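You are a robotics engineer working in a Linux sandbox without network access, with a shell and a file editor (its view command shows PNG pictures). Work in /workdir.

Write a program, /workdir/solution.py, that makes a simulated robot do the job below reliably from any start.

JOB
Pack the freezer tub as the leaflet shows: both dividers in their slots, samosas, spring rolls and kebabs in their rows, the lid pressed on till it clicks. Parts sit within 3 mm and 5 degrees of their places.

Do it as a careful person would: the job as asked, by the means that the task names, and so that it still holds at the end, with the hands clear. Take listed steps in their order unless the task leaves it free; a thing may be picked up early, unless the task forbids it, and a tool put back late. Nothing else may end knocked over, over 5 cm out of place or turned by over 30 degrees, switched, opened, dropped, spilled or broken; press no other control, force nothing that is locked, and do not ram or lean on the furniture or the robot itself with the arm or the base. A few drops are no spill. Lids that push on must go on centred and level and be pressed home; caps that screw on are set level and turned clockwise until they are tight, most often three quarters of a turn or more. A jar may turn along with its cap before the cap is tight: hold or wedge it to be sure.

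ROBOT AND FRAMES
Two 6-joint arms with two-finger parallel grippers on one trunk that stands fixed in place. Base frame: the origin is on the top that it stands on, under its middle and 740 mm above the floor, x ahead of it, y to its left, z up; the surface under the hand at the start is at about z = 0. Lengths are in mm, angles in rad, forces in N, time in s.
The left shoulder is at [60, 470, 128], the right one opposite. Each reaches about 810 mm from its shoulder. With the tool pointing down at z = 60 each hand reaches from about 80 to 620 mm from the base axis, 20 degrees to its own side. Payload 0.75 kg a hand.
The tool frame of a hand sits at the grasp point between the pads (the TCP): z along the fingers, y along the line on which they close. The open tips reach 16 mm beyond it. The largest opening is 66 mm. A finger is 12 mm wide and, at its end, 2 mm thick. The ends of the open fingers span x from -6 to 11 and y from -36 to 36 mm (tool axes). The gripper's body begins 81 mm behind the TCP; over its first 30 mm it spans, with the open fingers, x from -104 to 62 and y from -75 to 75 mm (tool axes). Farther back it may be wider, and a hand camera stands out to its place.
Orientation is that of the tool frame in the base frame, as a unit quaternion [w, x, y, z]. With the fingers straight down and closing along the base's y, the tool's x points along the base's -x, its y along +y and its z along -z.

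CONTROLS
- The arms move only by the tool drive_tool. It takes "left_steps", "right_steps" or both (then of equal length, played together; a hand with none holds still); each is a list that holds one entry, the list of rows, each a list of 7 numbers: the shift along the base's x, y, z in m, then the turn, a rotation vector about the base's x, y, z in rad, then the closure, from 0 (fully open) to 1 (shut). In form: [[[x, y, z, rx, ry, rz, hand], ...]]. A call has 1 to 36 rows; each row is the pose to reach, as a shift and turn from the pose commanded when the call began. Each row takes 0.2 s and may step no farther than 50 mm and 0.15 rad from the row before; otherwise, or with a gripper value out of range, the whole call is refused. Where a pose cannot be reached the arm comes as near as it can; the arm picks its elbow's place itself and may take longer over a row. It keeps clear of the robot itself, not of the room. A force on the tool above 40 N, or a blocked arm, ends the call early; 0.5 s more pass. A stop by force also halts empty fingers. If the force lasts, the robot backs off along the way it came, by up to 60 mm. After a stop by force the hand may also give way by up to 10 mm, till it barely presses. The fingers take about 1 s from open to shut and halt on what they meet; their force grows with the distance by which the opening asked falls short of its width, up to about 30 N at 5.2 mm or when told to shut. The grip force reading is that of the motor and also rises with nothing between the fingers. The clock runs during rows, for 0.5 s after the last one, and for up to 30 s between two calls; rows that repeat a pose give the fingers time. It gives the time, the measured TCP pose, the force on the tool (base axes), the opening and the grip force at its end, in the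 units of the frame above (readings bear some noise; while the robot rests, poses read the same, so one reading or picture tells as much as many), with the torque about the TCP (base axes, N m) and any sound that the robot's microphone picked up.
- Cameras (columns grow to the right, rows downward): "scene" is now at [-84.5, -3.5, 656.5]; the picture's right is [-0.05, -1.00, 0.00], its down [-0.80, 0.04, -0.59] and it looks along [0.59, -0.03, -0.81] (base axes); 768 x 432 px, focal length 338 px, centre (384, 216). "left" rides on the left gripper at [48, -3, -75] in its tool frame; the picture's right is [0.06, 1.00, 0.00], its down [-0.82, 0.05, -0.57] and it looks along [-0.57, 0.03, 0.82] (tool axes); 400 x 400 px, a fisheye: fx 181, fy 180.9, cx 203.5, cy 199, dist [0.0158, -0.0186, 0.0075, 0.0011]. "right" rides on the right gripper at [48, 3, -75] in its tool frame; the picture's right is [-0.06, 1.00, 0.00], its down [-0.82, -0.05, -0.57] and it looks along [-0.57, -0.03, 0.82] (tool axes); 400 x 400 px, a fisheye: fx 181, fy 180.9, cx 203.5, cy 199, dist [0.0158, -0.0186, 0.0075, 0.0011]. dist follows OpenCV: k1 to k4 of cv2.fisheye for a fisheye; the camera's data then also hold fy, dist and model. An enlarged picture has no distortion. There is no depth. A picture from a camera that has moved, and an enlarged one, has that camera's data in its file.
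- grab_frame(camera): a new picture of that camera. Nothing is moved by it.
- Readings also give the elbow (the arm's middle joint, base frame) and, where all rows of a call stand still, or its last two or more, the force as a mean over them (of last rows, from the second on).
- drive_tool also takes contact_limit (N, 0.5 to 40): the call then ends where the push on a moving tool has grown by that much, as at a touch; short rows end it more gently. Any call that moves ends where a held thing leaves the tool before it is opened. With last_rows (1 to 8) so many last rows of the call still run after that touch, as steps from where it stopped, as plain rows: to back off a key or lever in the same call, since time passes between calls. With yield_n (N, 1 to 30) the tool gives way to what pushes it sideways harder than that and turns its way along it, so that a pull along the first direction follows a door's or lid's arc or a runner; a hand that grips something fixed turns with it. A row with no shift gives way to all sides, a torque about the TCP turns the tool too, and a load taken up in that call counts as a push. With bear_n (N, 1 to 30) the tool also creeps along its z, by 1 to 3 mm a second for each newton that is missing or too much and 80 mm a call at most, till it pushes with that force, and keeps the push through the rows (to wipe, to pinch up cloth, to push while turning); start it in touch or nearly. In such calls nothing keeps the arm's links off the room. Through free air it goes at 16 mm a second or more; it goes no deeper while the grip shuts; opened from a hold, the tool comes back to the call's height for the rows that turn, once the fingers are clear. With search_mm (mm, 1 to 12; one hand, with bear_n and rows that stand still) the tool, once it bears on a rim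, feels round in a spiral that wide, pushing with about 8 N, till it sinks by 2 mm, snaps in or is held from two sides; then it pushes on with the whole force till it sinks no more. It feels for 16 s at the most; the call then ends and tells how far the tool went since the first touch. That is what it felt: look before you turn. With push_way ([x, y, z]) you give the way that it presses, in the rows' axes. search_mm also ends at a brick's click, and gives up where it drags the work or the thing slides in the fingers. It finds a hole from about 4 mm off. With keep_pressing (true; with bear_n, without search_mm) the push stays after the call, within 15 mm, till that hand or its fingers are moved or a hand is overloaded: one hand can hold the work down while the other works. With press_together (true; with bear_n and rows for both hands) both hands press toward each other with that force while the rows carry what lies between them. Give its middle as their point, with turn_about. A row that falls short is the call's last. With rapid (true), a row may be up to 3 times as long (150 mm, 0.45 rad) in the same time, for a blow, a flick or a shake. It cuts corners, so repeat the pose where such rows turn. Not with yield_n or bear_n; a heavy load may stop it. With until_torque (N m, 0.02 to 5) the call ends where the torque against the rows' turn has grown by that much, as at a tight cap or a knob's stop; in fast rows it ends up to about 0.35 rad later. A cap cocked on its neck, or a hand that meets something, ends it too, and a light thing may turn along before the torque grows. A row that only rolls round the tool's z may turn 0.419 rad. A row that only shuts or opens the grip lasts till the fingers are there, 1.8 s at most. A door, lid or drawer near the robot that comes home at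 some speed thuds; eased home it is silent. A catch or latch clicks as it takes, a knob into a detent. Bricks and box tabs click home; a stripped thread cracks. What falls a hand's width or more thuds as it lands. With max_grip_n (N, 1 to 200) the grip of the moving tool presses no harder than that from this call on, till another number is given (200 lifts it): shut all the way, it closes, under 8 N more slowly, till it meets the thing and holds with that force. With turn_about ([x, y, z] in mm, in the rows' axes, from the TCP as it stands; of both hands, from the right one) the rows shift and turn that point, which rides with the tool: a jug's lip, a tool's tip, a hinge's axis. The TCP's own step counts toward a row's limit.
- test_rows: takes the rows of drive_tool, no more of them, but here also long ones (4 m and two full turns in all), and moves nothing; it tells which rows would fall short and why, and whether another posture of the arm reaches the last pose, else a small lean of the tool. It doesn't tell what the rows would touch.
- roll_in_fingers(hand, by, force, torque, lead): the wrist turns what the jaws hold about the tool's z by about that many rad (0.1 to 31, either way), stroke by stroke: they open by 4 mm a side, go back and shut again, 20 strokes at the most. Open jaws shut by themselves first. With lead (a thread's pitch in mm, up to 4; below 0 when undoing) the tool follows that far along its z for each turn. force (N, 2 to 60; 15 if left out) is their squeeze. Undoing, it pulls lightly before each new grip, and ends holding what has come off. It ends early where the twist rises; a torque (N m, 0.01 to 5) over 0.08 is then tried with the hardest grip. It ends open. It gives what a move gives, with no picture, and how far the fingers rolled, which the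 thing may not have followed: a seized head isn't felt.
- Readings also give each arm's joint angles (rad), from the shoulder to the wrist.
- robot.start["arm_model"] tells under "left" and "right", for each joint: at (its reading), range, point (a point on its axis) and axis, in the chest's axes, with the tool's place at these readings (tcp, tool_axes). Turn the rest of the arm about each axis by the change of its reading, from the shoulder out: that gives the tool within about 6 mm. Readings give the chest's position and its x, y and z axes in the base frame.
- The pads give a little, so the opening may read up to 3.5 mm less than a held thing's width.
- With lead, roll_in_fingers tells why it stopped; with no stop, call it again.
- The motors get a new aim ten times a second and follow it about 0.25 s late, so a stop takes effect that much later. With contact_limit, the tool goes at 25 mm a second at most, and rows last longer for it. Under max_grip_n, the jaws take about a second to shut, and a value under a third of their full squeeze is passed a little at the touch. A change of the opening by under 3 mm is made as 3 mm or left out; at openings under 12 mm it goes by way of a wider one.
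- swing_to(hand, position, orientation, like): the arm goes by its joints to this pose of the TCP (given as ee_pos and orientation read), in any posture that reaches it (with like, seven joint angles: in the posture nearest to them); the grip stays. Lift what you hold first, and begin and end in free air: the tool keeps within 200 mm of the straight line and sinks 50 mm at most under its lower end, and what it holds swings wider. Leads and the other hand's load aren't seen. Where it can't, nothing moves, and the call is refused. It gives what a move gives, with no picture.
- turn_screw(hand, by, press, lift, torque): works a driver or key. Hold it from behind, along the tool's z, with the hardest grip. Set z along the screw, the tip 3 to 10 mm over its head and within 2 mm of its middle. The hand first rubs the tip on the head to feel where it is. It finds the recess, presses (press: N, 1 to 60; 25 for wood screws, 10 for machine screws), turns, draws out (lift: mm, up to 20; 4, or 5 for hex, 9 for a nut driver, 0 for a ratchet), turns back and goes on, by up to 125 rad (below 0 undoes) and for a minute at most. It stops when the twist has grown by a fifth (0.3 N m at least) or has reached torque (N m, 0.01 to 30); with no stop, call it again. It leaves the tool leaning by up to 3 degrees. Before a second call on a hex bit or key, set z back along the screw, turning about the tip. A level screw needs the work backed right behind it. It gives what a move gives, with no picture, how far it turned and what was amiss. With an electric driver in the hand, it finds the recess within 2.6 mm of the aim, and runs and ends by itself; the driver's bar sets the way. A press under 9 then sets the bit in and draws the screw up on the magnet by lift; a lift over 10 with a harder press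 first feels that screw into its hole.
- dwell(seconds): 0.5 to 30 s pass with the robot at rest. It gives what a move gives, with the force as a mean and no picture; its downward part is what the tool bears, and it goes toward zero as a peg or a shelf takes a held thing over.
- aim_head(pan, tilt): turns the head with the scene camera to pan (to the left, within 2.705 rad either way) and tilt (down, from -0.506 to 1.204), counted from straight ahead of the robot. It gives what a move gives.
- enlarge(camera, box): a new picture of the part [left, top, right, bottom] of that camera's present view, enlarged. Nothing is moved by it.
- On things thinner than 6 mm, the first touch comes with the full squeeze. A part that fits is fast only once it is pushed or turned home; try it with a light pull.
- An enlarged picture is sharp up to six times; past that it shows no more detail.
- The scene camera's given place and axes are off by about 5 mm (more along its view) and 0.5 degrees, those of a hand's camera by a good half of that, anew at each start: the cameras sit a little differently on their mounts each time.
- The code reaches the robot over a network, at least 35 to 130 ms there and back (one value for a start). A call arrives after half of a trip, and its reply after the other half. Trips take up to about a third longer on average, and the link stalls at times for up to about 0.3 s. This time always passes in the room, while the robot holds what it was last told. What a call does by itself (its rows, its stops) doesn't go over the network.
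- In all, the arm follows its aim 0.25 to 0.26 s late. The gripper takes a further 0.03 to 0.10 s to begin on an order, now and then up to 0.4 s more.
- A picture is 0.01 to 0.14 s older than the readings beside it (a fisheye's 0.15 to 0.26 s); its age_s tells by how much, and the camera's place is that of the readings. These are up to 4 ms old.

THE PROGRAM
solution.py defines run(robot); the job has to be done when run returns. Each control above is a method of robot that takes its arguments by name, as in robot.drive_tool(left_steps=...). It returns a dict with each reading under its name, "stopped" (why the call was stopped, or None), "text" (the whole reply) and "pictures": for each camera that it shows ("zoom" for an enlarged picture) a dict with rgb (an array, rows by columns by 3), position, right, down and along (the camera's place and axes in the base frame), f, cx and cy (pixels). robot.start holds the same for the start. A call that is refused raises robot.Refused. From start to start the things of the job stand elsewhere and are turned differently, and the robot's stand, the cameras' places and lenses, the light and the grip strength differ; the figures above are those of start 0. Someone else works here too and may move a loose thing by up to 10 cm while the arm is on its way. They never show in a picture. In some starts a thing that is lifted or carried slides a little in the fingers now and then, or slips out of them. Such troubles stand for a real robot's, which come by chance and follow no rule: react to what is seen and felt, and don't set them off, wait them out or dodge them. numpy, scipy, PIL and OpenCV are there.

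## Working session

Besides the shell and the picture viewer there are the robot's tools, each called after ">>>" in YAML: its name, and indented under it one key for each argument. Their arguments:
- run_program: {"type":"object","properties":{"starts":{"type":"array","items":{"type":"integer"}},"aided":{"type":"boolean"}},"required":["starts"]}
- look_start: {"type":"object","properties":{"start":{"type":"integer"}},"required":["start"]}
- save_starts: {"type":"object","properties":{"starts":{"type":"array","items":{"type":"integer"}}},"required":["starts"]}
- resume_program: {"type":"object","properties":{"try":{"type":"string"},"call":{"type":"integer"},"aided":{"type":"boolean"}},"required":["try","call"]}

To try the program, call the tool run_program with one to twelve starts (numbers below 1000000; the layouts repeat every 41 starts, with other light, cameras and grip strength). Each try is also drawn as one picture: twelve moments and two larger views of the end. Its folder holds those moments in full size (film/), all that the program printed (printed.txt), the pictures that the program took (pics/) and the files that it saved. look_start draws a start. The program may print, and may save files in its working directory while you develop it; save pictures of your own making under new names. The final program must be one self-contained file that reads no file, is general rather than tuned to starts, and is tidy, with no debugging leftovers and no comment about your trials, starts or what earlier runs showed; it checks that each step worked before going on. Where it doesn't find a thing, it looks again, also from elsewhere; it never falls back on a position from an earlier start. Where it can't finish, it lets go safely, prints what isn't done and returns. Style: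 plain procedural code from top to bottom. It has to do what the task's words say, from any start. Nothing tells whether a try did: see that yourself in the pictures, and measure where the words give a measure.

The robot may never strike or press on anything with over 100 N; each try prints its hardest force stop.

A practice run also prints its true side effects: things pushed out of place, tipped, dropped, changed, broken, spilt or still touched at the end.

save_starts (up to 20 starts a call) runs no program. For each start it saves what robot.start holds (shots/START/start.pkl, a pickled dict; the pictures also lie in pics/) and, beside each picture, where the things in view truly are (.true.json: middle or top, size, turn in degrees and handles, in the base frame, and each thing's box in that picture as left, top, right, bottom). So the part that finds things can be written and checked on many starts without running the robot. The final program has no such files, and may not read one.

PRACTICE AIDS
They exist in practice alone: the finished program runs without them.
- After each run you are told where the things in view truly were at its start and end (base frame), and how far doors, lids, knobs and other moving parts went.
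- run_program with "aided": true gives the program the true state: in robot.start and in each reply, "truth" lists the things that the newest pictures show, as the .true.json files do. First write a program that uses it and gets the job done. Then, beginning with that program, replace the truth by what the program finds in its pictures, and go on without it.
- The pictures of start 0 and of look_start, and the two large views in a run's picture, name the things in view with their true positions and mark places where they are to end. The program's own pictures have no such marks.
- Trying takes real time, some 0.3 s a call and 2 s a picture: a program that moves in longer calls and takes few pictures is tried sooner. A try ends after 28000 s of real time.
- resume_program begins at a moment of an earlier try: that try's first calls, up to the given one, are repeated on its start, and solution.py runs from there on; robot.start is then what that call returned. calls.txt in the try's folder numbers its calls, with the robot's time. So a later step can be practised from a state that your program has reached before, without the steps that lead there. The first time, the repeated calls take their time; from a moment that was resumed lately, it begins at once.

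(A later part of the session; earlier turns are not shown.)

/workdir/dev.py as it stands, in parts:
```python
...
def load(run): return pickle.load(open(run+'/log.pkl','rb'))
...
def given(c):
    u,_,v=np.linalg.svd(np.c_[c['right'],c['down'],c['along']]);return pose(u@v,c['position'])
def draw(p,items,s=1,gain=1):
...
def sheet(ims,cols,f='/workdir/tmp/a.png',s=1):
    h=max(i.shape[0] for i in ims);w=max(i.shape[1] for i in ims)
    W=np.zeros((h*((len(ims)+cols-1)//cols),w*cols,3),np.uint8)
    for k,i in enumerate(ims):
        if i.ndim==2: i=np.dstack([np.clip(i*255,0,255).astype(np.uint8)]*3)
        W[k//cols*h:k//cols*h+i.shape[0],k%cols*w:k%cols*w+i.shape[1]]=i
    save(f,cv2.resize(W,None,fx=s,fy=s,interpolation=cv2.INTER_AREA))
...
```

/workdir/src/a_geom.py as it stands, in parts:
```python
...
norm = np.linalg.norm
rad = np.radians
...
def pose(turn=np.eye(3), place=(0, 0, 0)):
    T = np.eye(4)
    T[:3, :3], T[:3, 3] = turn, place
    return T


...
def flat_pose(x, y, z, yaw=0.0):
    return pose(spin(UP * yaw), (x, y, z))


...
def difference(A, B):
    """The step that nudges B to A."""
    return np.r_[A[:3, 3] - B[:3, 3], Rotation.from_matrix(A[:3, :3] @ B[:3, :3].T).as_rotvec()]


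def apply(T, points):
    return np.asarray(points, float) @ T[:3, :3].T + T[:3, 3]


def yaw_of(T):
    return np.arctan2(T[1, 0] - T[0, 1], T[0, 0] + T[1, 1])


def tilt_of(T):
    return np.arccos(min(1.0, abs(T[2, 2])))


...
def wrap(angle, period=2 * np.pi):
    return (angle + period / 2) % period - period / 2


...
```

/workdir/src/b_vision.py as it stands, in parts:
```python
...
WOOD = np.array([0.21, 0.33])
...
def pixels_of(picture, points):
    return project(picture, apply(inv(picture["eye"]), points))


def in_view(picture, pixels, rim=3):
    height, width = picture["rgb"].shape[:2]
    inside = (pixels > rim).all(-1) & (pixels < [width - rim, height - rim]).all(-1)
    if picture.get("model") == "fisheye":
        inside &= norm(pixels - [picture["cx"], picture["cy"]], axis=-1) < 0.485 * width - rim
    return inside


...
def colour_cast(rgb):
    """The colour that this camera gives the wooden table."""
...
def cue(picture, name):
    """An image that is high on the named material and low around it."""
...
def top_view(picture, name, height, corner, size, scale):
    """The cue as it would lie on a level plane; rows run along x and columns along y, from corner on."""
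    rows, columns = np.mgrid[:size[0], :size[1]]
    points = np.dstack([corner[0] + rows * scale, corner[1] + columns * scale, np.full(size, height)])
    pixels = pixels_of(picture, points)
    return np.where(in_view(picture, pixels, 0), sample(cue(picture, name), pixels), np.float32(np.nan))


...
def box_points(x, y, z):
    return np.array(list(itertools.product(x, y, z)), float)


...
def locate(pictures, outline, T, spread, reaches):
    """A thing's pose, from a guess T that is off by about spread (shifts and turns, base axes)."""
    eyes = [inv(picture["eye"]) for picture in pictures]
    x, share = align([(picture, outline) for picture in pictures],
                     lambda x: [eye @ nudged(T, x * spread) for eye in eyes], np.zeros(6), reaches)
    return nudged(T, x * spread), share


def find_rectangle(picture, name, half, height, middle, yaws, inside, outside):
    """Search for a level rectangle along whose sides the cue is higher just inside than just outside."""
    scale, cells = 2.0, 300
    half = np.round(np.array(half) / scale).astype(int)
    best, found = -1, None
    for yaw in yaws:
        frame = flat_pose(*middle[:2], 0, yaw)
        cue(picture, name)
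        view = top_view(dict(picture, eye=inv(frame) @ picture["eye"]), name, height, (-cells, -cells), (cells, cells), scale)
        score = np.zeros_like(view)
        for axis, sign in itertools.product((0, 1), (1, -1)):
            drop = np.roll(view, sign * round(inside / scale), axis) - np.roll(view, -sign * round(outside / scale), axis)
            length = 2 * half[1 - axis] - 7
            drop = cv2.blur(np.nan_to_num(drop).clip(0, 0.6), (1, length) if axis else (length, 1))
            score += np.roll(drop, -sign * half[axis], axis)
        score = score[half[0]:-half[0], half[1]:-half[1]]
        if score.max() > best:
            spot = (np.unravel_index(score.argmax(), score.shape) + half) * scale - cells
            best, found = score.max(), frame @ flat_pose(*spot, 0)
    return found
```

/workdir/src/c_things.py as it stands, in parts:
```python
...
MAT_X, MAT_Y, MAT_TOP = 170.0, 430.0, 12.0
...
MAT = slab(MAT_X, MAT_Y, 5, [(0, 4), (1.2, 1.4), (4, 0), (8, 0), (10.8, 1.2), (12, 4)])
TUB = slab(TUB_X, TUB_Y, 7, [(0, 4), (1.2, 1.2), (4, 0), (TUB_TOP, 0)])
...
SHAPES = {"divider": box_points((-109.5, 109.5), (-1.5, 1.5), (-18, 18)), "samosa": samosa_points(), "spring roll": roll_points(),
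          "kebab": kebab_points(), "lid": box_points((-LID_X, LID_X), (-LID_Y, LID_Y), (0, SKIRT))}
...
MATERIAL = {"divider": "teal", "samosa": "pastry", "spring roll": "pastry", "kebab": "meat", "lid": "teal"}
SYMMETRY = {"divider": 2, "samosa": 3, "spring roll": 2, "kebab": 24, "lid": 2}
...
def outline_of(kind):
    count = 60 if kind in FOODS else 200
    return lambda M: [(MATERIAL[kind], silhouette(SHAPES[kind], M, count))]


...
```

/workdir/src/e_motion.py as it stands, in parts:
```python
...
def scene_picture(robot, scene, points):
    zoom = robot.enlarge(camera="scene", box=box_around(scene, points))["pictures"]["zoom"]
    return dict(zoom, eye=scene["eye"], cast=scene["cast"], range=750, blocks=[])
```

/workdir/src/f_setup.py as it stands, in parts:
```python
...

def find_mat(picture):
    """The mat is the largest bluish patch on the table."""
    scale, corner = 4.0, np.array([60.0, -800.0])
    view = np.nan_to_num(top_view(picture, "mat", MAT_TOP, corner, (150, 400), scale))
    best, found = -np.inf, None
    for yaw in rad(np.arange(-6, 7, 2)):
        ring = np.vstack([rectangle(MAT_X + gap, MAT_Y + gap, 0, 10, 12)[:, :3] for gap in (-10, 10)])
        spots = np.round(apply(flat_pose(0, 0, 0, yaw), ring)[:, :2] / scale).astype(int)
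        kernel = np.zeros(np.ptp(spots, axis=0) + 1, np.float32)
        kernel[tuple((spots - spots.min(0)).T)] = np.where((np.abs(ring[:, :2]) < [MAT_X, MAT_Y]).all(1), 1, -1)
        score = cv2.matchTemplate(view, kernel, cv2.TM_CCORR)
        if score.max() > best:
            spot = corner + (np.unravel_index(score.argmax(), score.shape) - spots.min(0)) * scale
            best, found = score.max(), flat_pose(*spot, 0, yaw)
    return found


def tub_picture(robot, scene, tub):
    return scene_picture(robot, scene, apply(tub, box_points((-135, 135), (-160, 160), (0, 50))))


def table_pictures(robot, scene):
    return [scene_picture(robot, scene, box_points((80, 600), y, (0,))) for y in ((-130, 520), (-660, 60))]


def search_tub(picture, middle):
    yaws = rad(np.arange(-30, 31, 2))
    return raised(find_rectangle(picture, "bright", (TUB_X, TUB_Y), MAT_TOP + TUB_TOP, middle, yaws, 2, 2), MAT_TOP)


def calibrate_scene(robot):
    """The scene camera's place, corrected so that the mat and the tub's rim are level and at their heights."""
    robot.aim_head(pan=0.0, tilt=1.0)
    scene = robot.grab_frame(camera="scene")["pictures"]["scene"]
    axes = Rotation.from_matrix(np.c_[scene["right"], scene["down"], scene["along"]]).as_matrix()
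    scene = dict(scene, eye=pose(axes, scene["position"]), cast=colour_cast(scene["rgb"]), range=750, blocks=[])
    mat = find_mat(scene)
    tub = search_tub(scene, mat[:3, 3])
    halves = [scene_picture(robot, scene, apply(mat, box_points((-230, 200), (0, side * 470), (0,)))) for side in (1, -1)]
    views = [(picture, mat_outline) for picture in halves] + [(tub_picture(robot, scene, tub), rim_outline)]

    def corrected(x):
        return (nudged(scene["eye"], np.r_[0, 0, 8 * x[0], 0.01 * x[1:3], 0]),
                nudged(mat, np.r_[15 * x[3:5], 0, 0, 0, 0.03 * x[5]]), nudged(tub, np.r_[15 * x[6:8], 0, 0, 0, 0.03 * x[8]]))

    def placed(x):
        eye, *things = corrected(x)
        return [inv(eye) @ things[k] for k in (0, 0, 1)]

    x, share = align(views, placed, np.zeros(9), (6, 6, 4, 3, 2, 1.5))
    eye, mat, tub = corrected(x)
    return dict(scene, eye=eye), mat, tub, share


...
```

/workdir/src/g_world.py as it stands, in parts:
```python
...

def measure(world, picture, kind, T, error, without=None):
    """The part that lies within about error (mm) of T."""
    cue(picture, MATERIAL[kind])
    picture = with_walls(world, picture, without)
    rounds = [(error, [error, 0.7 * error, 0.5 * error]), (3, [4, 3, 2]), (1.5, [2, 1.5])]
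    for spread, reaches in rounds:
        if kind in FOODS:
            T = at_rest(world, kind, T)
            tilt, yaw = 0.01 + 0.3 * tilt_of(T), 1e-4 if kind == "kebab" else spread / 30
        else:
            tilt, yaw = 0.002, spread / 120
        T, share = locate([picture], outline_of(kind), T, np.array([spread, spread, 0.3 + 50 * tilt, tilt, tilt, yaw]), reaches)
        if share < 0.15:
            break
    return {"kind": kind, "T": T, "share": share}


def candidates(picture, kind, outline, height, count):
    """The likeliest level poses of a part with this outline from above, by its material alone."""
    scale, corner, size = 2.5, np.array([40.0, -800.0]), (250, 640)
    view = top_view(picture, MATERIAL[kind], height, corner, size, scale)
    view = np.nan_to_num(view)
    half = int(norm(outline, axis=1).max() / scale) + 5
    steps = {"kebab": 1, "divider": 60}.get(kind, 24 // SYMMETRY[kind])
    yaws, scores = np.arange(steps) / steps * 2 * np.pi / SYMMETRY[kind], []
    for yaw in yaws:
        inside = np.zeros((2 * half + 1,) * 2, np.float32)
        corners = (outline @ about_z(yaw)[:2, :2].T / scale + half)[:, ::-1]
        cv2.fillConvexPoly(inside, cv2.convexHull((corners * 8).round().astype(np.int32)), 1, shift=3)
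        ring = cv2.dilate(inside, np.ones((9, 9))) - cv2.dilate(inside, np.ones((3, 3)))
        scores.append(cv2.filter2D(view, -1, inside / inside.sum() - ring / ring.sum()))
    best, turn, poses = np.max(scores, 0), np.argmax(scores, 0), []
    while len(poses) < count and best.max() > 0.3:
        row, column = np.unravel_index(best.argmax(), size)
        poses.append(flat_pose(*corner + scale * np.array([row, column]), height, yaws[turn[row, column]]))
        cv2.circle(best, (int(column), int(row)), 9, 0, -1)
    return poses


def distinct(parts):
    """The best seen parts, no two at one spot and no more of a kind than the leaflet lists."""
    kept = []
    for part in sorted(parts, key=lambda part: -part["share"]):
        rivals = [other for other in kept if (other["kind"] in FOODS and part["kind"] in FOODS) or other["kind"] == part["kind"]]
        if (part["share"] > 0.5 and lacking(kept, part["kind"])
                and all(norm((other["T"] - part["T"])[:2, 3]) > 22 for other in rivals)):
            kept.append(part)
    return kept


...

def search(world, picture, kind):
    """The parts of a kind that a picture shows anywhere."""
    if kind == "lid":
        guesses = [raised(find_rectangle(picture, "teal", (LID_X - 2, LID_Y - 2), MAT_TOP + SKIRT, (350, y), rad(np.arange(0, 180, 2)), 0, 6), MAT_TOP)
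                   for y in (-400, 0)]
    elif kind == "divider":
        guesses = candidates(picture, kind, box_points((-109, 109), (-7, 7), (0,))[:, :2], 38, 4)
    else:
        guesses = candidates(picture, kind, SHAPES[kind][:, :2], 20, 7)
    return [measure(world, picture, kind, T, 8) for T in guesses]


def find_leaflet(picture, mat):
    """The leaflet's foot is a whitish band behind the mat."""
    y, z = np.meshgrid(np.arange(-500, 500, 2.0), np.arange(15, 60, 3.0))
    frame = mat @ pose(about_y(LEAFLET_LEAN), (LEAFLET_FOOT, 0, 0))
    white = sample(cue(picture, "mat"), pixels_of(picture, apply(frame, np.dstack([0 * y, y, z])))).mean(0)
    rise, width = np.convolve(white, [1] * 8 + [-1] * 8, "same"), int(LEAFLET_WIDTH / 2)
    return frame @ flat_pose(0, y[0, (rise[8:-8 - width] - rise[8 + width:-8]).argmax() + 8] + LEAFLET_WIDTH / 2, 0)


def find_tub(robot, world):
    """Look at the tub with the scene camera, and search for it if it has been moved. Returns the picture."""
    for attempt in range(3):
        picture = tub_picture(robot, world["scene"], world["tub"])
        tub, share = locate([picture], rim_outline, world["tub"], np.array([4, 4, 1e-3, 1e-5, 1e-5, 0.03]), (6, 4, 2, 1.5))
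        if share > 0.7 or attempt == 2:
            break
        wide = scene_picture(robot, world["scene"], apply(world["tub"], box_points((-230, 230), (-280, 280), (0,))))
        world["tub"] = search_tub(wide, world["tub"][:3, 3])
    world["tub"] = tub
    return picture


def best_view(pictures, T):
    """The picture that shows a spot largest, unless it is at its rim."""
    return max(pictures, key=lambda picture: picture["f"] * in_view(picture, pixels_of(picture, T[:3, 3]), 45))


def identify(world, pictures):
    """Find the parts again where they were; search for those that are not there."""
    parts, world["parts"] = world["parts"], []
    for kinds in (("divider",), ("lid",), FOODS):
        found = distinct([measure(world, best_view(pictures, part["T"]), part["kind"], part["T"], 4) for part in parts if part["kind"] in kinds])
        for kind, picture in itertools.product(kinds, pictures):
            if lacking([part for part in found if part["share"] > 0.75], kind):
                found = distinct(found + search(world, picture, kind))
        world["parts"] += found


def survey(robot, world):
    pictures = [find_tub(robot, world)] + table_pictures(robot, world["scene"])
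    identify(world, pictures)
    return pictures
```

```bash
cd /workdir && cat > cmp.py <<'E'


# ---- development only
NAMES={'teal divider':'divider','clear lid':'lid','freezer tub':'tub'}
def true_T(o):
    k=NAMES.get(o['name'],o['name']);c=o['centre'];y=rad(o['yaw']);flip=o.get('tilt',0)>90
    if k=='samosa': return flat_pose(*c,y+(-1 if flip else 1)*np.pi/2)@flat_pose(-7.2,0,0)
    if k=='tub': return flat_pose(c[0],c[1],c[2]-21,y+np.pi/2)
    if k=='lid': return flat_pose(c[0],c[1],c[2]-14.5,y+np.pi/2)
    return flat_pose(*c,y)
def versus(part,truth,tub):
    tt=[true_T(o) for o in truth if o['name']=='freezer tub'];bias=(tub-tt[0])[:3,3]*[1,1,0] if tt else 0
    os_=[o for o in truth if NAMES.get(o['name'],o['name'])==part['kind']]
    if not os_: return None
    o=min(os_,key=lambda o:norm(true_T(o)[:3,3]+bias-part['T'][:3,3]));T=true_T(o)
    dy=0 if part['kind']=='kebab' else np.degrees(wrap(yaw_of(part['T'])-yaw_of(T),2*np.pi/SYMMETRY[part['kind']]))
    return np.r_[part['T'][:3,3]-T[:3,3]-bias,dy,np.degrees(tilt_of(part['T'])),o.get('tilt',0)]
E
echo "exec(open('/workdir/cmp.py').read())" >> dev.py
cat > t23.py <<'E'
from dev import *
np.set_printoptions(precision=1)
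ims=[]
for r in sorted(glob.glob('runs/015_*')):
    scene,mat,tub,share,ps,truth=pickle.load(open(r+'/survey.pkl','rb'))
    w=dict(scene=scene,mat=mat,tub=tub,parts=[],leaflet=find_leaflet(scene,mat))
    t0=time.time();identify(w,ps);t1=time.time();identify(w,ps);t2=time.time()
    V=[versus(p,truth,tub) for p in w['parts']]
    print(r[9:],len(w['parts']),'t %.1f %.1f'%(t1-t0,t2-t1),'leaf',(w['leaflet'][1,3]-tub[1,3]-8).round(),'minshare %.2f'%min(p['share'] for p in w['parts']),'rms',np.sqrt((np.array(V)[:,:4]**2).mean(0)),[round(p['f']) for p in ps])
    for p,v in zip(w['parts'],V):
        if norm(v[:3])>4 or abs(v[3])>5 or p['share']<.75 or abs(v[4]-min(v[5],180-v[5]))>6: print('    ',p['kind'],p['T'][:3,3],v,round(p['share'],2))
    if r[-2:] in('13','19'): ims+=[draw(ps[k],[(outline_of(p['kind']),p['T']) for p in w['parts']]) for k in(1,2)]
sheet(ims,2)
E
python t23.py
```

```text
start1 14 t 3.1 3.0 leaf -30.0 minshare 0.69 rms [ 7.8  4.2  1.4 24. ] [1357, 741, 675]
     divider [236.6  -6.9  36.8] [ 0.7  0.5 -1.2 -1.1  0.6  0. ] 0.7
     lid [ 359.7 -353.8   12. ] [ 28.8 -15.5  -0.5 -89.7   0.    0. ] 1.0
     spring roll [158.4 166.2  15. ] [ 2.5  1.6 -5.   0.1 15.4 17. ] 0.97
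start10 14 t 3.6 2.2 leaf 13.0 minshare 0.63 rms [1.8 1.  2.2 1.4] [1378, 751, 688]
     divider [ 250.3 -104.1   37.6] [ 0.6 -1.7 -0.4  1.7  0.4  0. ] 0.71
     samosa [539.6 235.1  19.3] [-5.5  0.2  7.3  0.4 21.4 21. ] 0.98
     spring roll [178.6 258.9  18.5] [ 2.   1.2 -2.5  1.1 19.9 21. ] 0.63
start13 13 t 3.5 3.6 leaf -275.0 minshare 0.58 rms [12.7 30.5  1.5 24.9] [1379, 747, 686]
     divider [203.2 -72.3  37.5] [ -0.8 -18.6  -0.5   0.2   0.7   0. ] 0.72
     divider [245.8 -53.3  38. ] [ 1.8  0.4 -0.  -0.1  0.1  0. ] 0.68
     lid [ 371.1 -368.1   12. ] [ 22.1 -22.4  -0.5  89.7   0.    0. ] 1.0
     spring roll [202.3 320.6  23.5] [ 5.3  3.3 -0.5 -0.5  0.1  0. ] 1.0
     spring roll [374.1 366.9  23.6] [ 5.1  0.6 -0.4  1.2  0.   0. ] 0.92
     spring roll [543.9 301.2  18.3] [ 4.9  0.9 -0.7  5.3 19.  14. ] 0.82
     kebab [529.7 267.2  15.8] [ 38.7 105.9  -5.2   0.   45.2   0. ] 0.58
start15 14 t 3.0 1.8 leaf 1.0 minshare 0.85 rms [ 6.6  6.   0.9 23.9] [1373, 753, 682]
     lid [ 376.5 -330.6   12. ] [ 21.9 -22.   -0.5  89.6   0.    0. ] 1.0
     samosa [374.7 344.8  22.6] [ 4.   0.3 -0.4 -0.6  0.2  0. ] 1.0
     samosa [452.4 385.5  22.4] [ 4.6  0.5 -0.6 -2.3  0.1  0. ] 1.0
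     spring roll [547.4 367.4  19.2] [ 4.8 -0.   0.2 -1.  11.9 15. ] 1.0
     spring roll [311.2 463.2  11.4] [  4.7   1.8  -0.6   0.3   0.2 180. ] 0.98
     kebab [167.4 206.5  18. ] [-0.1  0.   3.   0.  15.3 24. ] 0.92
start16 14 t 3.2 1.9 leaf -3.0 minshare 0.84 rms [ 7.3  6.1  0.5 24. ] [1354, 745, 675]
     lid [ 376.8 -422.2   12. ] [ 26.2 -22.2  -0.5 -89.7   0.    0. ] 1.0
     samosa [546.1 183.4  15.3] [-4.5  0.6  1.3 -0.4  9.1 11. ] 1.0
start18 13 t 3.3 0.8 leaf 1.0 minshare 0.77 rms [42.6  9.9  0.8  0.6] [1307, 751, 682]
     divider [210.5  -8.5  37. ] [ 6.1  1.2 -1.  -0.5  0.6  0. ] 0.9
     divider [209.8 -44.9  37.7] [  5.4 -35.3  -0.3  -0.3   0.5   0. ] 0.77
     lid [ 351.1 -301.    14.2] [41.6  0.6  1.7 -0.4  0.5  0. ] 1.0
     samosa [352.5 273.4  22.6] [47.1  0.6 -0.4 -0.7  0.1  0. ] 1.0
     kebab [132.6  36.1   9.2] [45.1  1.8  0.2  0.   0.   0. ] 1.0
     spring roll [390.6 393.   23.6] [49.2  0.7 -0.4 -1.3  0.   0. ] 0.98
     kebab [133.6 145.    9.1] [46.2  1.7  0.1  0.   0.   0. ] 0.98
     spring roll [527.1 391.1  23.5] [50.7 -0.3 -0.5  0.6  0.1  0. ] 0.98
     spring roll [248.2 439.5  22.8] [48.7  0.2  1.8 -1.  15.6 16. ] 0.97
     kebab [472.4 184.8  20.6] [48.  -0.5 -0.4  0.   0.5  0. ] 0.97
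     spring roll [219.6 237.1  23.2] [48.2  1.8 -0.8 -0.3  0.6  0. ] 0.97
     kebab [391.8 185.4  20.7] [-32.6   0.1  -0.3   0.    0.1   0. ] 0.95
     samosa [154.8 335.6  10.6] [48.9  2.6 -0.4 -0.3  0.2  0. ] 0.87
start19 14 t 3.0 1.6 leaf -0.0 minshare 0.78 rms [ 6.7  6.   1.2 24. ] [1365, 748, 688]
     lid [ 374.1 -420.1   12. ] [ 23.7 -22.3  -0.5  89.8   0.    0. ] 1.0
     samosa [531.9 189.9  22.1] [-3.7 -0.8  4.1  1.7 18.4 18. ] 1.0
     samosa [526.9 302.4  21.8] [-5.7 -2.3 -0.2 -4.2 40.8 44. ] 0.95
start2 14 t 3.1 3.0 leaf 0.0 minshare 0.74 rms [ 8.1  6.7  0.4 24. ] [1354, 743, 681]
     divider [197.5  -0.3  37.6] [ 1.  -2.8 -0.4  0.9  0.3  0. ] 0.74
     lid [ 328.6 -305.9   12. ] [ 28.2 -23.4  -0.5 -89.7   0.    0. ] 1.0
     samosa [232.8 282.9  22.7] [-4.6 -2.6 -0.3  0.7  0.1  0. ] 1.0
     kebab [104.8 183.    9.5] [-2.7 -4.5  0.5  0.   0.2  0. ] 1.0
     spring roll [257.1 395.3  23.5] [-5.4 -1.2 -0.5  1.1  0.1  0. ] 0.98
     spring roll [502.1 432.3  23.5] [-5.4  2.8 -0.5  0.9  0.1  0. ] 0.97
     spring roll [120.1 313.7  11.3] [ -3.4  -2.8  -0.7   0.6   0.3 180. ] 0.93
start4 14 t 2.7 1.6 leaf 7.0 minshare 0.76 rms [ 6.9  6.1  0.9 24. ] [1393, 752, 687]
     lid [ 376.8 -368.7   12. ] [ 25.2 -22.4  -0.5 -89.9   0.    0. ] 1.0
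     spring roll [543.3 261.7  15.8] [ 3.7  3.  -3.2  0.9 10.9 38. ] 0.98
start9 14 t 3.1 2.8 leaf -73.0 minshare 0.70 rms [ 3.4 11.8  0.4  0.5] [1364, 750, 705]
     divider [ 187.2 -111.6   37.8] [-2.6  5.5 -0.2  0.5  0.4  0. ] 0.92
     divider [187.1 -87.5  37.5] [-2.7 29.5 -0.5  0.3  0.8  0. ] 0.75
     samosa [344.1 172.1  22.7] [-3.6  9.3 -0.3  0.3  0.2  0. ] 1.0
     spring roll [276.1 282.7  23.8] [-3.8 11.7 -0.2  0.8  0.2  0. ] 1.0
     spring roll [346.1 282.1  23.7] [-3.8 11.2 -0.3  0.8  0.1  0. ] 1.0
     spring roll [436.1 264.8  23.4] [-3.8  9.8 -0.6 -0.3  0.3  0. ] 1.0
     spring roll [213.6 154.4  23.3] [-2.3  9.5 -0.7 -0.8  0.1  0. ] 1.0
     kebab [447.8  85.7  20.8] [-2.   7.7 -0.2  0.   0.2  0. ] 1.0
     kebab [348.1  68.7  21. ] [-1.7  8.8 -0.   0.   0.1  0. ] 1.0
     samosa [489.9 166.4  22.8] [-2.3  7.8 -0.2 -0.1  0.2  0. ] 0.98
     kebab [252.7  74.3  21. ] [-2.2  8.3 -0.   0.   0.   0. ] 0.95
     samosa [128.3 336.1  10.9] [-4.8 13.3 -0.1  1.3  0.2  6. ] 0.92
     kebab [128.7 114.5   9.3] [-6.1  8.5  0.3  0.   0.1  0. ] 0.7
```

View /workdir/tmp/a.png

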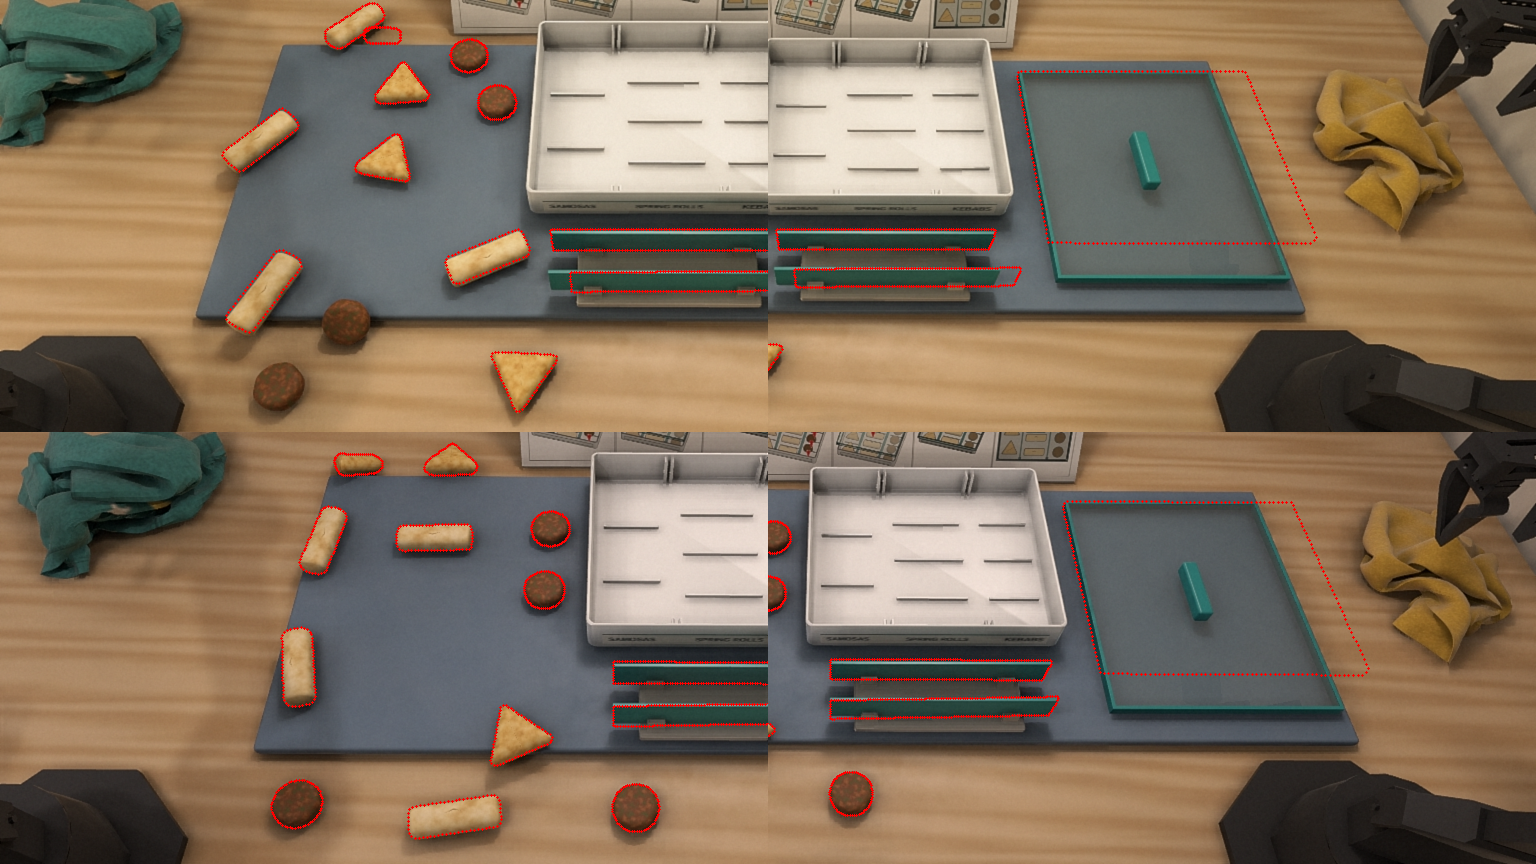

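```bash
cd /workdir && cat > t24.py <<'E'
from dev import *
ims=[]
for s in(13,18,9):
    scene,mat,tub,share,ps,truth=pickle.load(open(f'runs/015_start{s}/survey.pkl','rb'))
    print(s,mat[:3,3],np.degrees(yaw_of(mat)),tub[:3,3],np.degrees(yaw_of(tub)),share,scene['cast'],[colour_cast(p['rgb']) for p in ps[1:]],difference(scene['eye'],given(scene)))
    ims+=[draw(ps[0],[(rim_outline,tub)]),cue(ps[1],'meat') if s!=18 else draw(scene,[(mat_outline,mat)])]
sheet(ims,2,s=.8)
E
python t24.py
```

```text
13 [351.12 -45.2    0.  ] -0.31529411239903365 [400.99 -53.69  12.  ] -0.32808085220371824 0.7867203219315896 [0.13 0.2 ] [array([0.23, 0.37], dtype=float32), array([0.24, 0.39], dtype=float32)] [0.  0.  4.9 0.  0.  0. ]
18 [354.89  -1.05   0.  ] -0.5190993448162663 [361.45  -9.67  12.  ] -0.45351203393947914 0.8299595141700404 [0.21 0.32] [array([0.2 , 0.31], dtype=float32), array([0.22, 0.34], dtype=float32)] [ 0.    0.   -1.41 -0.   -0.   -0.  ]
9 [ 331.59 -119.17    0.  ] 0.29523477453325975 [ 386.84 -117.04   12.  ] 0.6177511792002487 0.6767068273092369 [0.14 0.31] [array([0.14, 0.32], dtype=float32), array([0.14, 0.32], dtype=float32)] [ 0.    0.   12.68 -0.01  0.02 -0.  ]
```

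View /workdir/tmp/a.png

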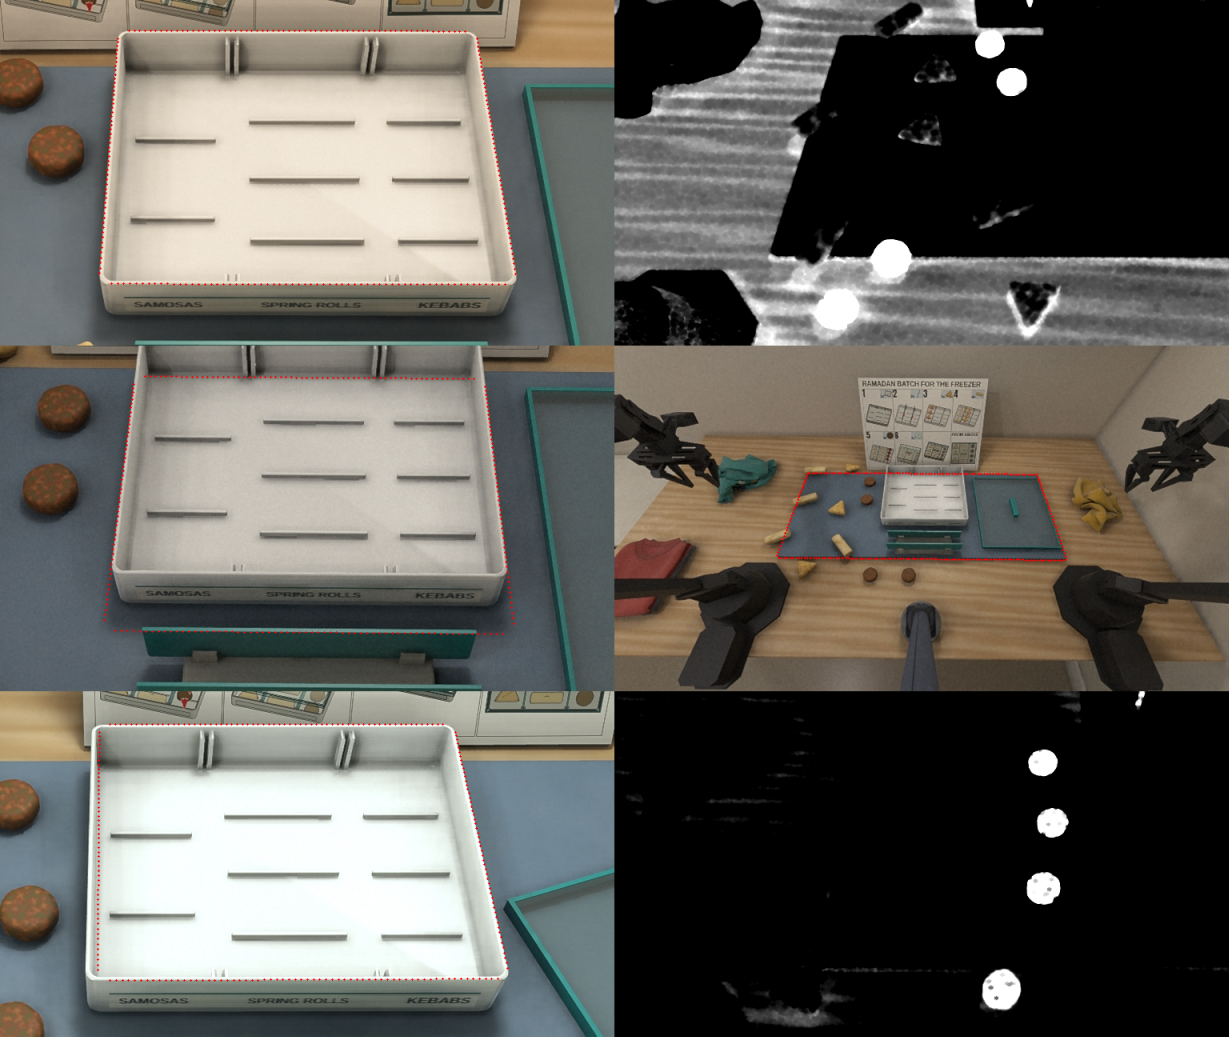

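```bash
cd /workdir && python - <<'E'
s=open('src/b_vision.py').read()
a=s.index('def find_rectangle')
s=s[:a]+'''def candidates(picture, name, points, height, yaws, count, hollow=False):
    """The likeliest level poses of a body at this height: where its outline has the cue inside and not around it."""
    scale, corner, size = 2.5, np.array([40.0, -800.0]), (250, 640)
    level = height + points[:, 2].mean()
    view = top_view(picture, name, level, corner, size, scale)
    middle = corner + scale * np.argwhere(np.isfinite(view)).mean(0)
    view = np.nan_to_num(view, nan=np.nanpercentile(view, 30))
    eye, scores = picture["eye"][:3, 3], []
    for yaw in yaws:
        rays = apply(flat_pose(*middle, height, yaw), points) - eye
        shadow = ((eye + rays * (level - eye[2]) / rays[:, 2:])[:, :2] - middle) / scale
        half = np.abs(shadow).max(0).astype(int) + 6
        inside = np.zeros(2 * half + 1, np.float32)
        ring = cv2.convexHull(((shadow + half)[:, ::-1] * 8).round().astype(np.int32))
        cv2.fillConvexPoly(inside, ring, 1, shift=3)
        if hollow:
            inside -= cv2.erode(inside, np.ones((7, 7)))
        around = cv2.dilate(inside, np.ones((9, 9))) - cv2.dilate(inside, np.ones((3, 3)))
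        scores.append(cv2.filter2D(view, -1, inside / inside.sum() - around / around.sum(), borderType=cv2.BORDER_REPLICATE))
    best, turn, poses = np.max(scores, 0), np.argmax(scores, 0), []
    while len(poses) < count and (best.max() > 0.3 or not poses):
        row, column = np.unravel_index(best.argmax(), size)
        poses.append(flat_pose(*corner + scale * np.array([row, column]), height, yaws[turn[row, column]]))
        cv2.circle(best, (int(column), int(row)), 9, -1, -1)
    return poses
'''
open('src/b_vision.py','w').write(s)

s=open('src/g_world.py').read()
a=s.index('def candidates');b=s.index('def distinct')
s=s[:a]+s[b:]
a=s.index('def search(');b=s.index('def find_leaflet')
s=s[:a]+'''def search(world, picture, kind):
    """The parts of a kind that a picture shows anywhere."""
    height, step, count = {"lid": (MAT_TOP, 2, 1), "divider": (38, 3, 4)}.get(kind, (20, 15, 7))
    yaws = rad(np.arange(0, 360 / SYMMETRY[kind], step))
    guesses = candidates(picture, MATERIAL[kind], SHAPES[kind], height, yaws, count, hollow=kind == "lid")
    return [measure(world, picture, kind, T, 8) for T in guesses]


'''+s[b:]
s=s.replace('''    return {"kind": kind, "T": T, "share": share}
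''','''    return {"kind": kind, "T": T, "share": share * framed(picture, kind, T) ** 2}
''').replace('''def measure(''','''def framed(picture, kind, T):
    """How much of a part lies within the picture."""
    return in_view(picture, pixels_of(picture, apply(T, SHAPES[kind]))).mean()


def measure(''')
a=s.index('def best_view');b=s.index('def identify')
s=s[:a]+s[b:]
s=s.replace('''        found = distinct([measure(world, best_view(pictures, part["T"]), part["kind"], part["T"], 4) for part in parts if part["kind"] in kinds])
''','''        found = []
        for kind, T in [(part["kind"], part["T"]) for part in parts if part["kind"] in kinds]:
            picture = max(pictures, key=lambda picture: (framed(picture, kind, T), picture["f"]))
            found = distinct(found + [measure(world, picture, kind, T, 4)])
''').replace('part["share"] > 0.75]','part["share"] > 0.65]')
a=s.index('def find_tub');b=s.index('def identify')
s=s[:a]+'''def find_tub(robot, world):
    """Look at the tub with the scene camera, and search for it if it has been moved. Returns the picture."""
    for attempt in range(3):
        picture = tub_picture(robot, world["scene"], world["tub"])
        world["tub"], share = fit_tub(picture, world["tub"])
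        if share > 0.75 or attempt == 2:
            return picture
        world["tub"] = search_tub(scene_picture(robot, world["scene"], apply(world["tub"], box_points((-230, 230), (-280, 280), (0,)))))


'''+s[b:]
open('src/g_world.py','w').write(s)

s=open('src/f_setup.py').read()
a=s.index('def find_mat');b=s.index('def tub_picture')
s=s[:a]+s[b:]
s=s.replace('((-130, 520), (-660, 60))','((-170, 520), (-660, 130))')
a=s.index('def search_tub');b=s.index('    def corrected')
s=s[:a]+'''def fit_tub(picture, tub):
    spread = np.array([5, 5, 1e-3, 1e-5, 1e-5, 0.03])
    tub, _ = locate([picture], tub_outline, tub, 2 * spread, (14, 10, 6, 4))
    return locate([picture], rim_outline, tub, spread, (4, 3, 2, 1.5))


def search_tub(picture):
    return fit_tub(picture, candidates(picture, "bright", TUB, MAT_TOP, rad(np.arange(-45, 46, 3)), 1)[0])[0]


def calibrate_scene(robot):
    """The scene camera's place, corrected so that the mat and the tub's rim are level and at their heights."""
    robot.aim_head(pan=0.0, tilt=1.0)
    scene = robot.grab_frame(camera="scene")["pictures"]["scene"]
    axes = Rotation.from_matrix(np.c_[scene["right"], scene["down"], scene["along"]]).as_matrix()
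    scene = dict(scene, eye=pose(axes, scene["position"]), cast=WOOD, range=750, blocks=[])
    halves = table_pictures(robot, scene)
    scene["cast"] = colour_cast(np.vstack([picture["rgb"] for picture in halves]))
    mat, = candidates(scene, "mat", MAT, 0, rad(np.arange(-6, 7, 1)), 1)
    mat, _ = locate([scene], mat_outline, mat, np.array([10, 10, 1e-3, 1e-5, 1e-5, 0.03]), (14, 10, 6))
    tub = search_tub(scene)
    close = tub_picture(robot, scene, tub)
    tub, _ = fit_tub(close, tub)
    views = [(dict(picture, cast=scene["cast"]), mat_outline) for picture in halves] + [(close, rim_outline)]

'''+s[b:]
s=s.replace("(6, 6, 4, 3, 2, 1.5))\n    eye","(8, 6, 6, 4, 3, 2, 1.5))\n    eye")
open('src/f_setup.py','w').write(s)
E
cat > t23.py <<'E'
from dev import *
np.set_printoptions(precision=1)
class Fake:
    def __init__(s,r):
        s.L=load(r);s.r=r;s.files=sorted(f for f in glob.glob(r+'/pics/*.png') if '/000_' not in f)
        s.P=[dict(next(iter(x['pictures'].values())),rgb=cv2.imread(f)[...,::-1].copy()) for (n,k,x),f in zip([l for l in s.L[1:] if l[2].get('pictures')],s.files)]
    def aim_head(s,**k): pass
    def grab_frame(s,**k): return {'pictures':{'scene':s.P[2]}}
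    def enlarge(s,camera,box):
        c=[(np.abs(np.array(k['box'])-box).sum(),i) for i,k in enumerate([l[1] for l in s.L[1:] if l[2].get('pictures')]) if k.get('camera')=='scene' and 'box' in k]
        return {'pictures':{'zoom':s.P[min(c)[1]]}}
ims=[]
for r in sorted(glob.glob('runs/015_*')):
    robot=Fake(r);truth=robot.L[0][2]['truth']
    scene,mat,tub,share=calibrate_scene(robot)
    w=dict(scene=scene,mat=mat,tub=tub,parts=[],leaflet=find_leaflet(scene,mat))
    t0=time.time();ps=survey(robot,w);t1=time.time();identify(w,ps);t2=time.time();tub=w['tub']
    V=[versus(p,truth,tub) for p in w['parts']]
    print(r[9:],len(w['parts']),'%.2f'%share,tub[:2,3],'t %.1f %.1f'%(t1-t0,t2-t1),'leaf',(w['leaflet'][1,3]-tub[1,3]-8).round(),'minshare %.2f'%min(p['share'] for p in w['parts']),'rms',np.sqrt((np.array(V)[:,:4]**2).mean(0)),difference(scene['eye'],given(scene))[2:5]*[1,1e3,1e3])
    for p,v in zip(w['parts'],V):
        if norm(v[:3])>6 or abs(v[3])>5 or p['share']<.75 or abs(v[4]-min(v[5],180-v[5]))>6: print('    ',p['kind'],p['T'][:3,3],v,round(p['share'],2))
    if r[-2:] in('13','19'): ims+=[draw(ps[k],[(outline_of(p['kind']),p['T']) for p in w['parts']]) for k in(1,2)]
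sheet(ims,2)
E
python t23.py
```

```text
start1 14 0.86 [393.2  -7.6] t 3.5 0.2 leaf -30.0 minshare 0.69 rms [0.9 0.7 1.3 0.5] [ -9.9  -2.7 -10.1]
     divider [197.2  -7.9  37. ] [ 1.  -0.3 -1.   0.1  0.6  0. ] 0.74
     divider [236.7  -7.1  36.8] [ 0.5  0.4 -1.2 -1.   0.6  0. ] 0.7
start10 14 0.90 [ 406.9 -102.1] t 4.2 0.7 leaf 13.0 minshare 0.57 rms [1.9 1.3 2.  0.9] [ 4.6 -0.   5.3]
     divider [ 250.6 -103.9   37.6] [ 0.7 -1.8 -0.4  1.6  0.4  0. ] 0.7
     samosa [540.7 235.5  18.6] [-4.7  0.4  6.6  0.1 21.3 21. ] 1.0
     spring roll [179.5 259.5  18.2] [ 2.6  1.6 -2.8 -0.8 18.4 21. ] 0.57
start13 14 0.86 [401.7 -53.9] t 4.0 0.2 leaf 25.0 minshare 0.68 rms [2.5 0.9 1.2 0.7] [ 2.5  1.3 -2.1]
     divider [246.7 -53.5  37.5] [ 2.   0.4 -0.5  0.   0.2  0. ] 0.68
     kebab [171.2 238.2  21.7] [-1.5 -1.9  3.7  0.  34.6 45. ] 0.83
start15 14 0.88 [406.6 -16.7] t 3.6 0.6 leaf 1.0 minshare 0.58 rms [3.2 1.1 1.2 0.8] [ 2.3  1.1 -5.1]
     kebab [167.4 206.3  18.1] [-0.2 -0.1  3.1  0.  15.4 24. ] 0.93
     spring roll [547.8 367.5  18.7] [ 5.2  0.2 -0.3 -1.  11.9 15. ] 0.69
     spring roll [545.6 283.   19.8] [ 4.  -0.3 -0.2 -0.2 12.8 14. ] 0.58
start16 14 0.88 [ 402.8 -107.9] t 3.7 0.2 leaf -3.0 minshare 0.84 rms [2.4 1.3 1.  0.4] [-9.8  0.   2.1]
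start18 14 0.86 [405.3 -10.8] t 3.2 0.4 leaf 1.0 minshare 0.68 rms [3.1 1.9 2.  1.4] [-0.9 -2.6  0.2]
     samosa [538.7 264.4  19.8] [-4.4 -4.7  6.8  4.8 31.5 26. ] 0.68
start19 14 0.88 [ 402.5 -105.6] t 3.6 0.2 leaf -0.0 minshare 0.76 rms [1.5 0.5 1.9 1. ] [-4.6 -8.9 12.9]
     samosa [531.7 189.9  22.3] [-4.  -1.   4.3  1.6 18.8 18. ] 1.0
start2 14 0.84 [393.6   2.5] t 3.1 0.2 leaf 1.0 minshare 0.69 rms [3.4 2.5 0.6 0.7] [-3.8 -8.2 -6.1]
     divider [197.7  -0.3  37.2] [ 1.1 -2.8 -0.8  0.9  0.5  0. ] 0.7
     spring roll [502.2 432.3  23.5] [-5.4  2.8 -0.5  0.9  0.1  0. ] 0.97
start4 14 0.90 [403.8 -54. ] t 3.6 0.2 leaf 7.0 minshare 0.77 rms [1.6 1.1 1.3 0.5] [4.6 1.3 5.4]
     spring roll [544.6 262.5  14.9] [ 4.8  3.5 -4.1  1.1 10.5 38. ] 0.98
start9 14 0.75 [ 394.2 -103.5] t 3.5 0.2 leaf -76.0 minshare 0.71 rms [1.4 0.6 0.9 1.3] [-14.5   1.8  -7.2]
     divider [ 197.2 -104.2   37.4] [ 0.  -0.8 -0.6  1.3  0.5  0. ] 0.72
     spring roll [358.8 285.3  21.6] [ 1.7  0.7 -2.4 -3.2  6.2  0. ] 0.98
     spring roll [288.2 284.9  22.1] [ 1.1  0.3 -1.9 -2.9  6.3  0. ] 0.98
```

```bash
cd /workdir && sed -i 's/box_points((80, 600), y, (0,))/box_points((80, 660), y, (0,))/' src/f_setup.py && sed -n '/^class Fake/,/^ims/p' t23.py | head -n -1 >> dev.py && cat > t24.py <<'E'
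from dev import *
robot=Fake('runs/015_start9')
scene,mat,tub,share=calibrate_scene(robot);print(mat[:3,3],tub[:3,3])
ps=table_pictures(robot,scene)
sheet([draw(p,[(mat_outline,mat),(rim_outline,tub)]) for p in ps]+[cue(p,'mat') for p in ps],2,s=.9)
E
python t24.py
```

```text
[ 343.21 -157.35    0.  ] [ 394.17 -103.46   12.  ]
```

View /workdir/tmp/a.png

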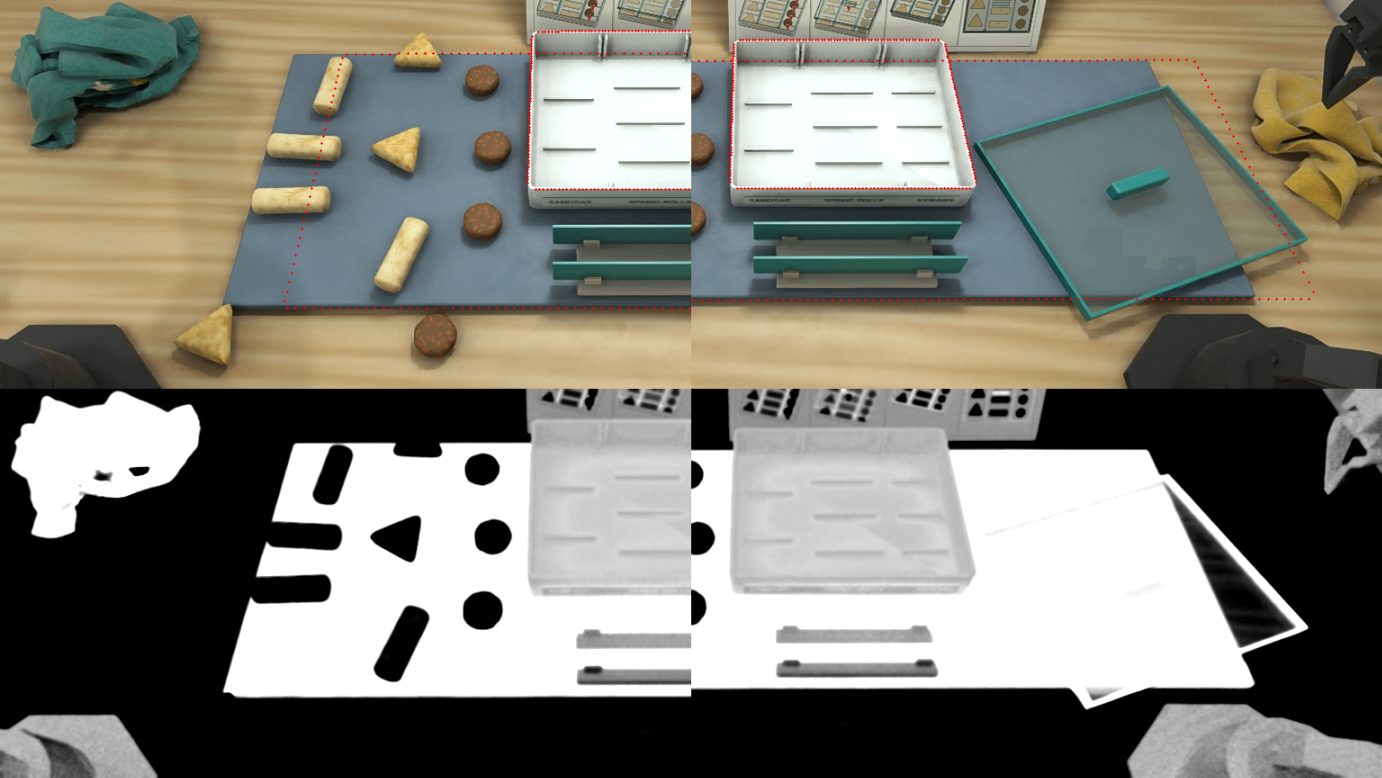

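```bash
cd /workdir && python - <<'E'
s=open('src/b_vision.py').read()
s=s.replace('''        half = np.abs(shadow).max(0).astype(int) + 6
''','''        half = np.abs(shadow).max(0).astype(int) + 2 * gap + 4
''').replace('''        around = cv2.dilate(inside, np.ones((9, 9))) - cv2.dilate(inside, np.ones((3, 3)))
''','''        around = cv2.dilate(inside, np.ones((4 * gap + 5,) * 2)) - cv2.dilate(inside, np.ones((2 * gap + 1,) * 2))
''').replace('''    eye, scores = picture["eye"][:3, 3], []
''','''    eye, scores, gap = picture["eye"][:3, 3], [], 1 + int(np.ptp(points[:, :2], axis=0).min() / 100)
''')
open('src/b_vision.py','w').write(s)
E
sed -i '/^class Fake/,/^ims/{/^ims/!d}' t23.py; sed -i "s/tub\[:2,3\],'t/tub[:2,3],(mat-tub)[:2,3],'t/; s/p\['share'\]<.75/p['share']<.65/" t23.py; python t23.py
```

```text
start1 14 0.86 [393.2  -7.6] [-51.3   7.9] t 3.1 0.1 leaf -30.0 minshare 0.70 rms [0.9 0.7 1.4 0.5] [-10.   -2.7 -10.2]
start10 14 0.90 [ 406.9 -102.1] [-51.    7.6] t 3.6 0.6 leaf 13.0 minshare 0.58 rms [1.9 1.3 1.9 0.9] [ 4.7 -0.   5.3]
     samosa [540.9 235.5  18.4] [-4.5  0.5  6.4  0.1 21.1 21. ] 1.0
     spring roll [179.4 259.5  18.2] [ 2.5  1.6 -2.8 -0.4 18.3 21. ] 0.58
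start13 14 0.86 [401.7 -54. ] [-51.    8.4] t 3.4 0.2 leaf 25.0 minshare 0.66 rms [2.5 0.9 1.2 0.6] [ 2.5  1.3 -2.1]
     kebab [171.2 238.2  21.6] [-1.5 -1.8  3.6  0.  34.2 45. ] 0.83
start15 14 0.88 [406.6 -16.7] [-51.4   8.5] t 3.1 0.6 leaf 1.0 minshare 0.58 rms [3.2 1.1 1.2 0.8] [ 2.3  1.1 -5.1]
     kebab [167.4 206.3  18.1] [-0.2 -0.1  3.1  0.  15.4 24. ] 0.92
     spring roll [545.4 282.9  20.1] [ 3.8 -0.4  0.1 -0.2 12.5 14. ] 0.58
start16 14 0.88 [ 402.8 -107.8] [-51.3   7.6] t 3.4 0.2 leaf -3.0 minshare 0.84 rms [2.3 1.3 1.  0.4] [-9.8  0.1  2.1]
start18 14 0.86 [405.3 -10.8] [-51.3   8.7] t 3.1 0.5 leaf 1.0 minshare 0.63 rms [3.1 1.9 2.  1.4] [-1.  -2.6  0.1]
     samosa [538.6 264.5  19.8] [-4.5 -4.7  6.8  4.6 31.8 26. ] 0.63
start19 14 0.88 [ 402.6 -105.7] [-51.3   7.9] t 3.3 0.2 leaf -0.0 minshare 0.76 rms [1.5 0.5 1.9 1. ] [-4.7 -9.  12.8]
     samosa [531.7 189.8  22.3] [-4.1 -1.   4.3  1.7 18.9 18. ] 1.0
start2 14 0.84 [393.6   2.4] [-51.4   7.5] t 2.9 0.1 leaf 1.0 minshare 0.70 rms [3.4 2.5 0.6 0.7] [-3.8 -8.3 -6.1]
     spring roll [502.1 432.2  23.5] [-5.4  2.8 -0.5  0.9  0.1  0. ] 0.97
start4 14 0.90 [403.8 -54. ] [-51.2   8. ] t 3.3 0.1 leaf 7.0 minshare 0.77 rms [1.6 1.1 1.3 0.5] [4.6 1.4 5.4]
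     spring roll [544.6 262.5  14.9] [ 4.8  3.4 -4.1  1.1 10.4 38. ] 0.98
start9 14 0.87 [ 393.8 -103.5] [-51.1   8.3] t 3.3 0.1 leaf -76.0 minshare 0.73 rms [1.3 0.5 0.5 0.6] [-13.3   1.9  -5.8]
```

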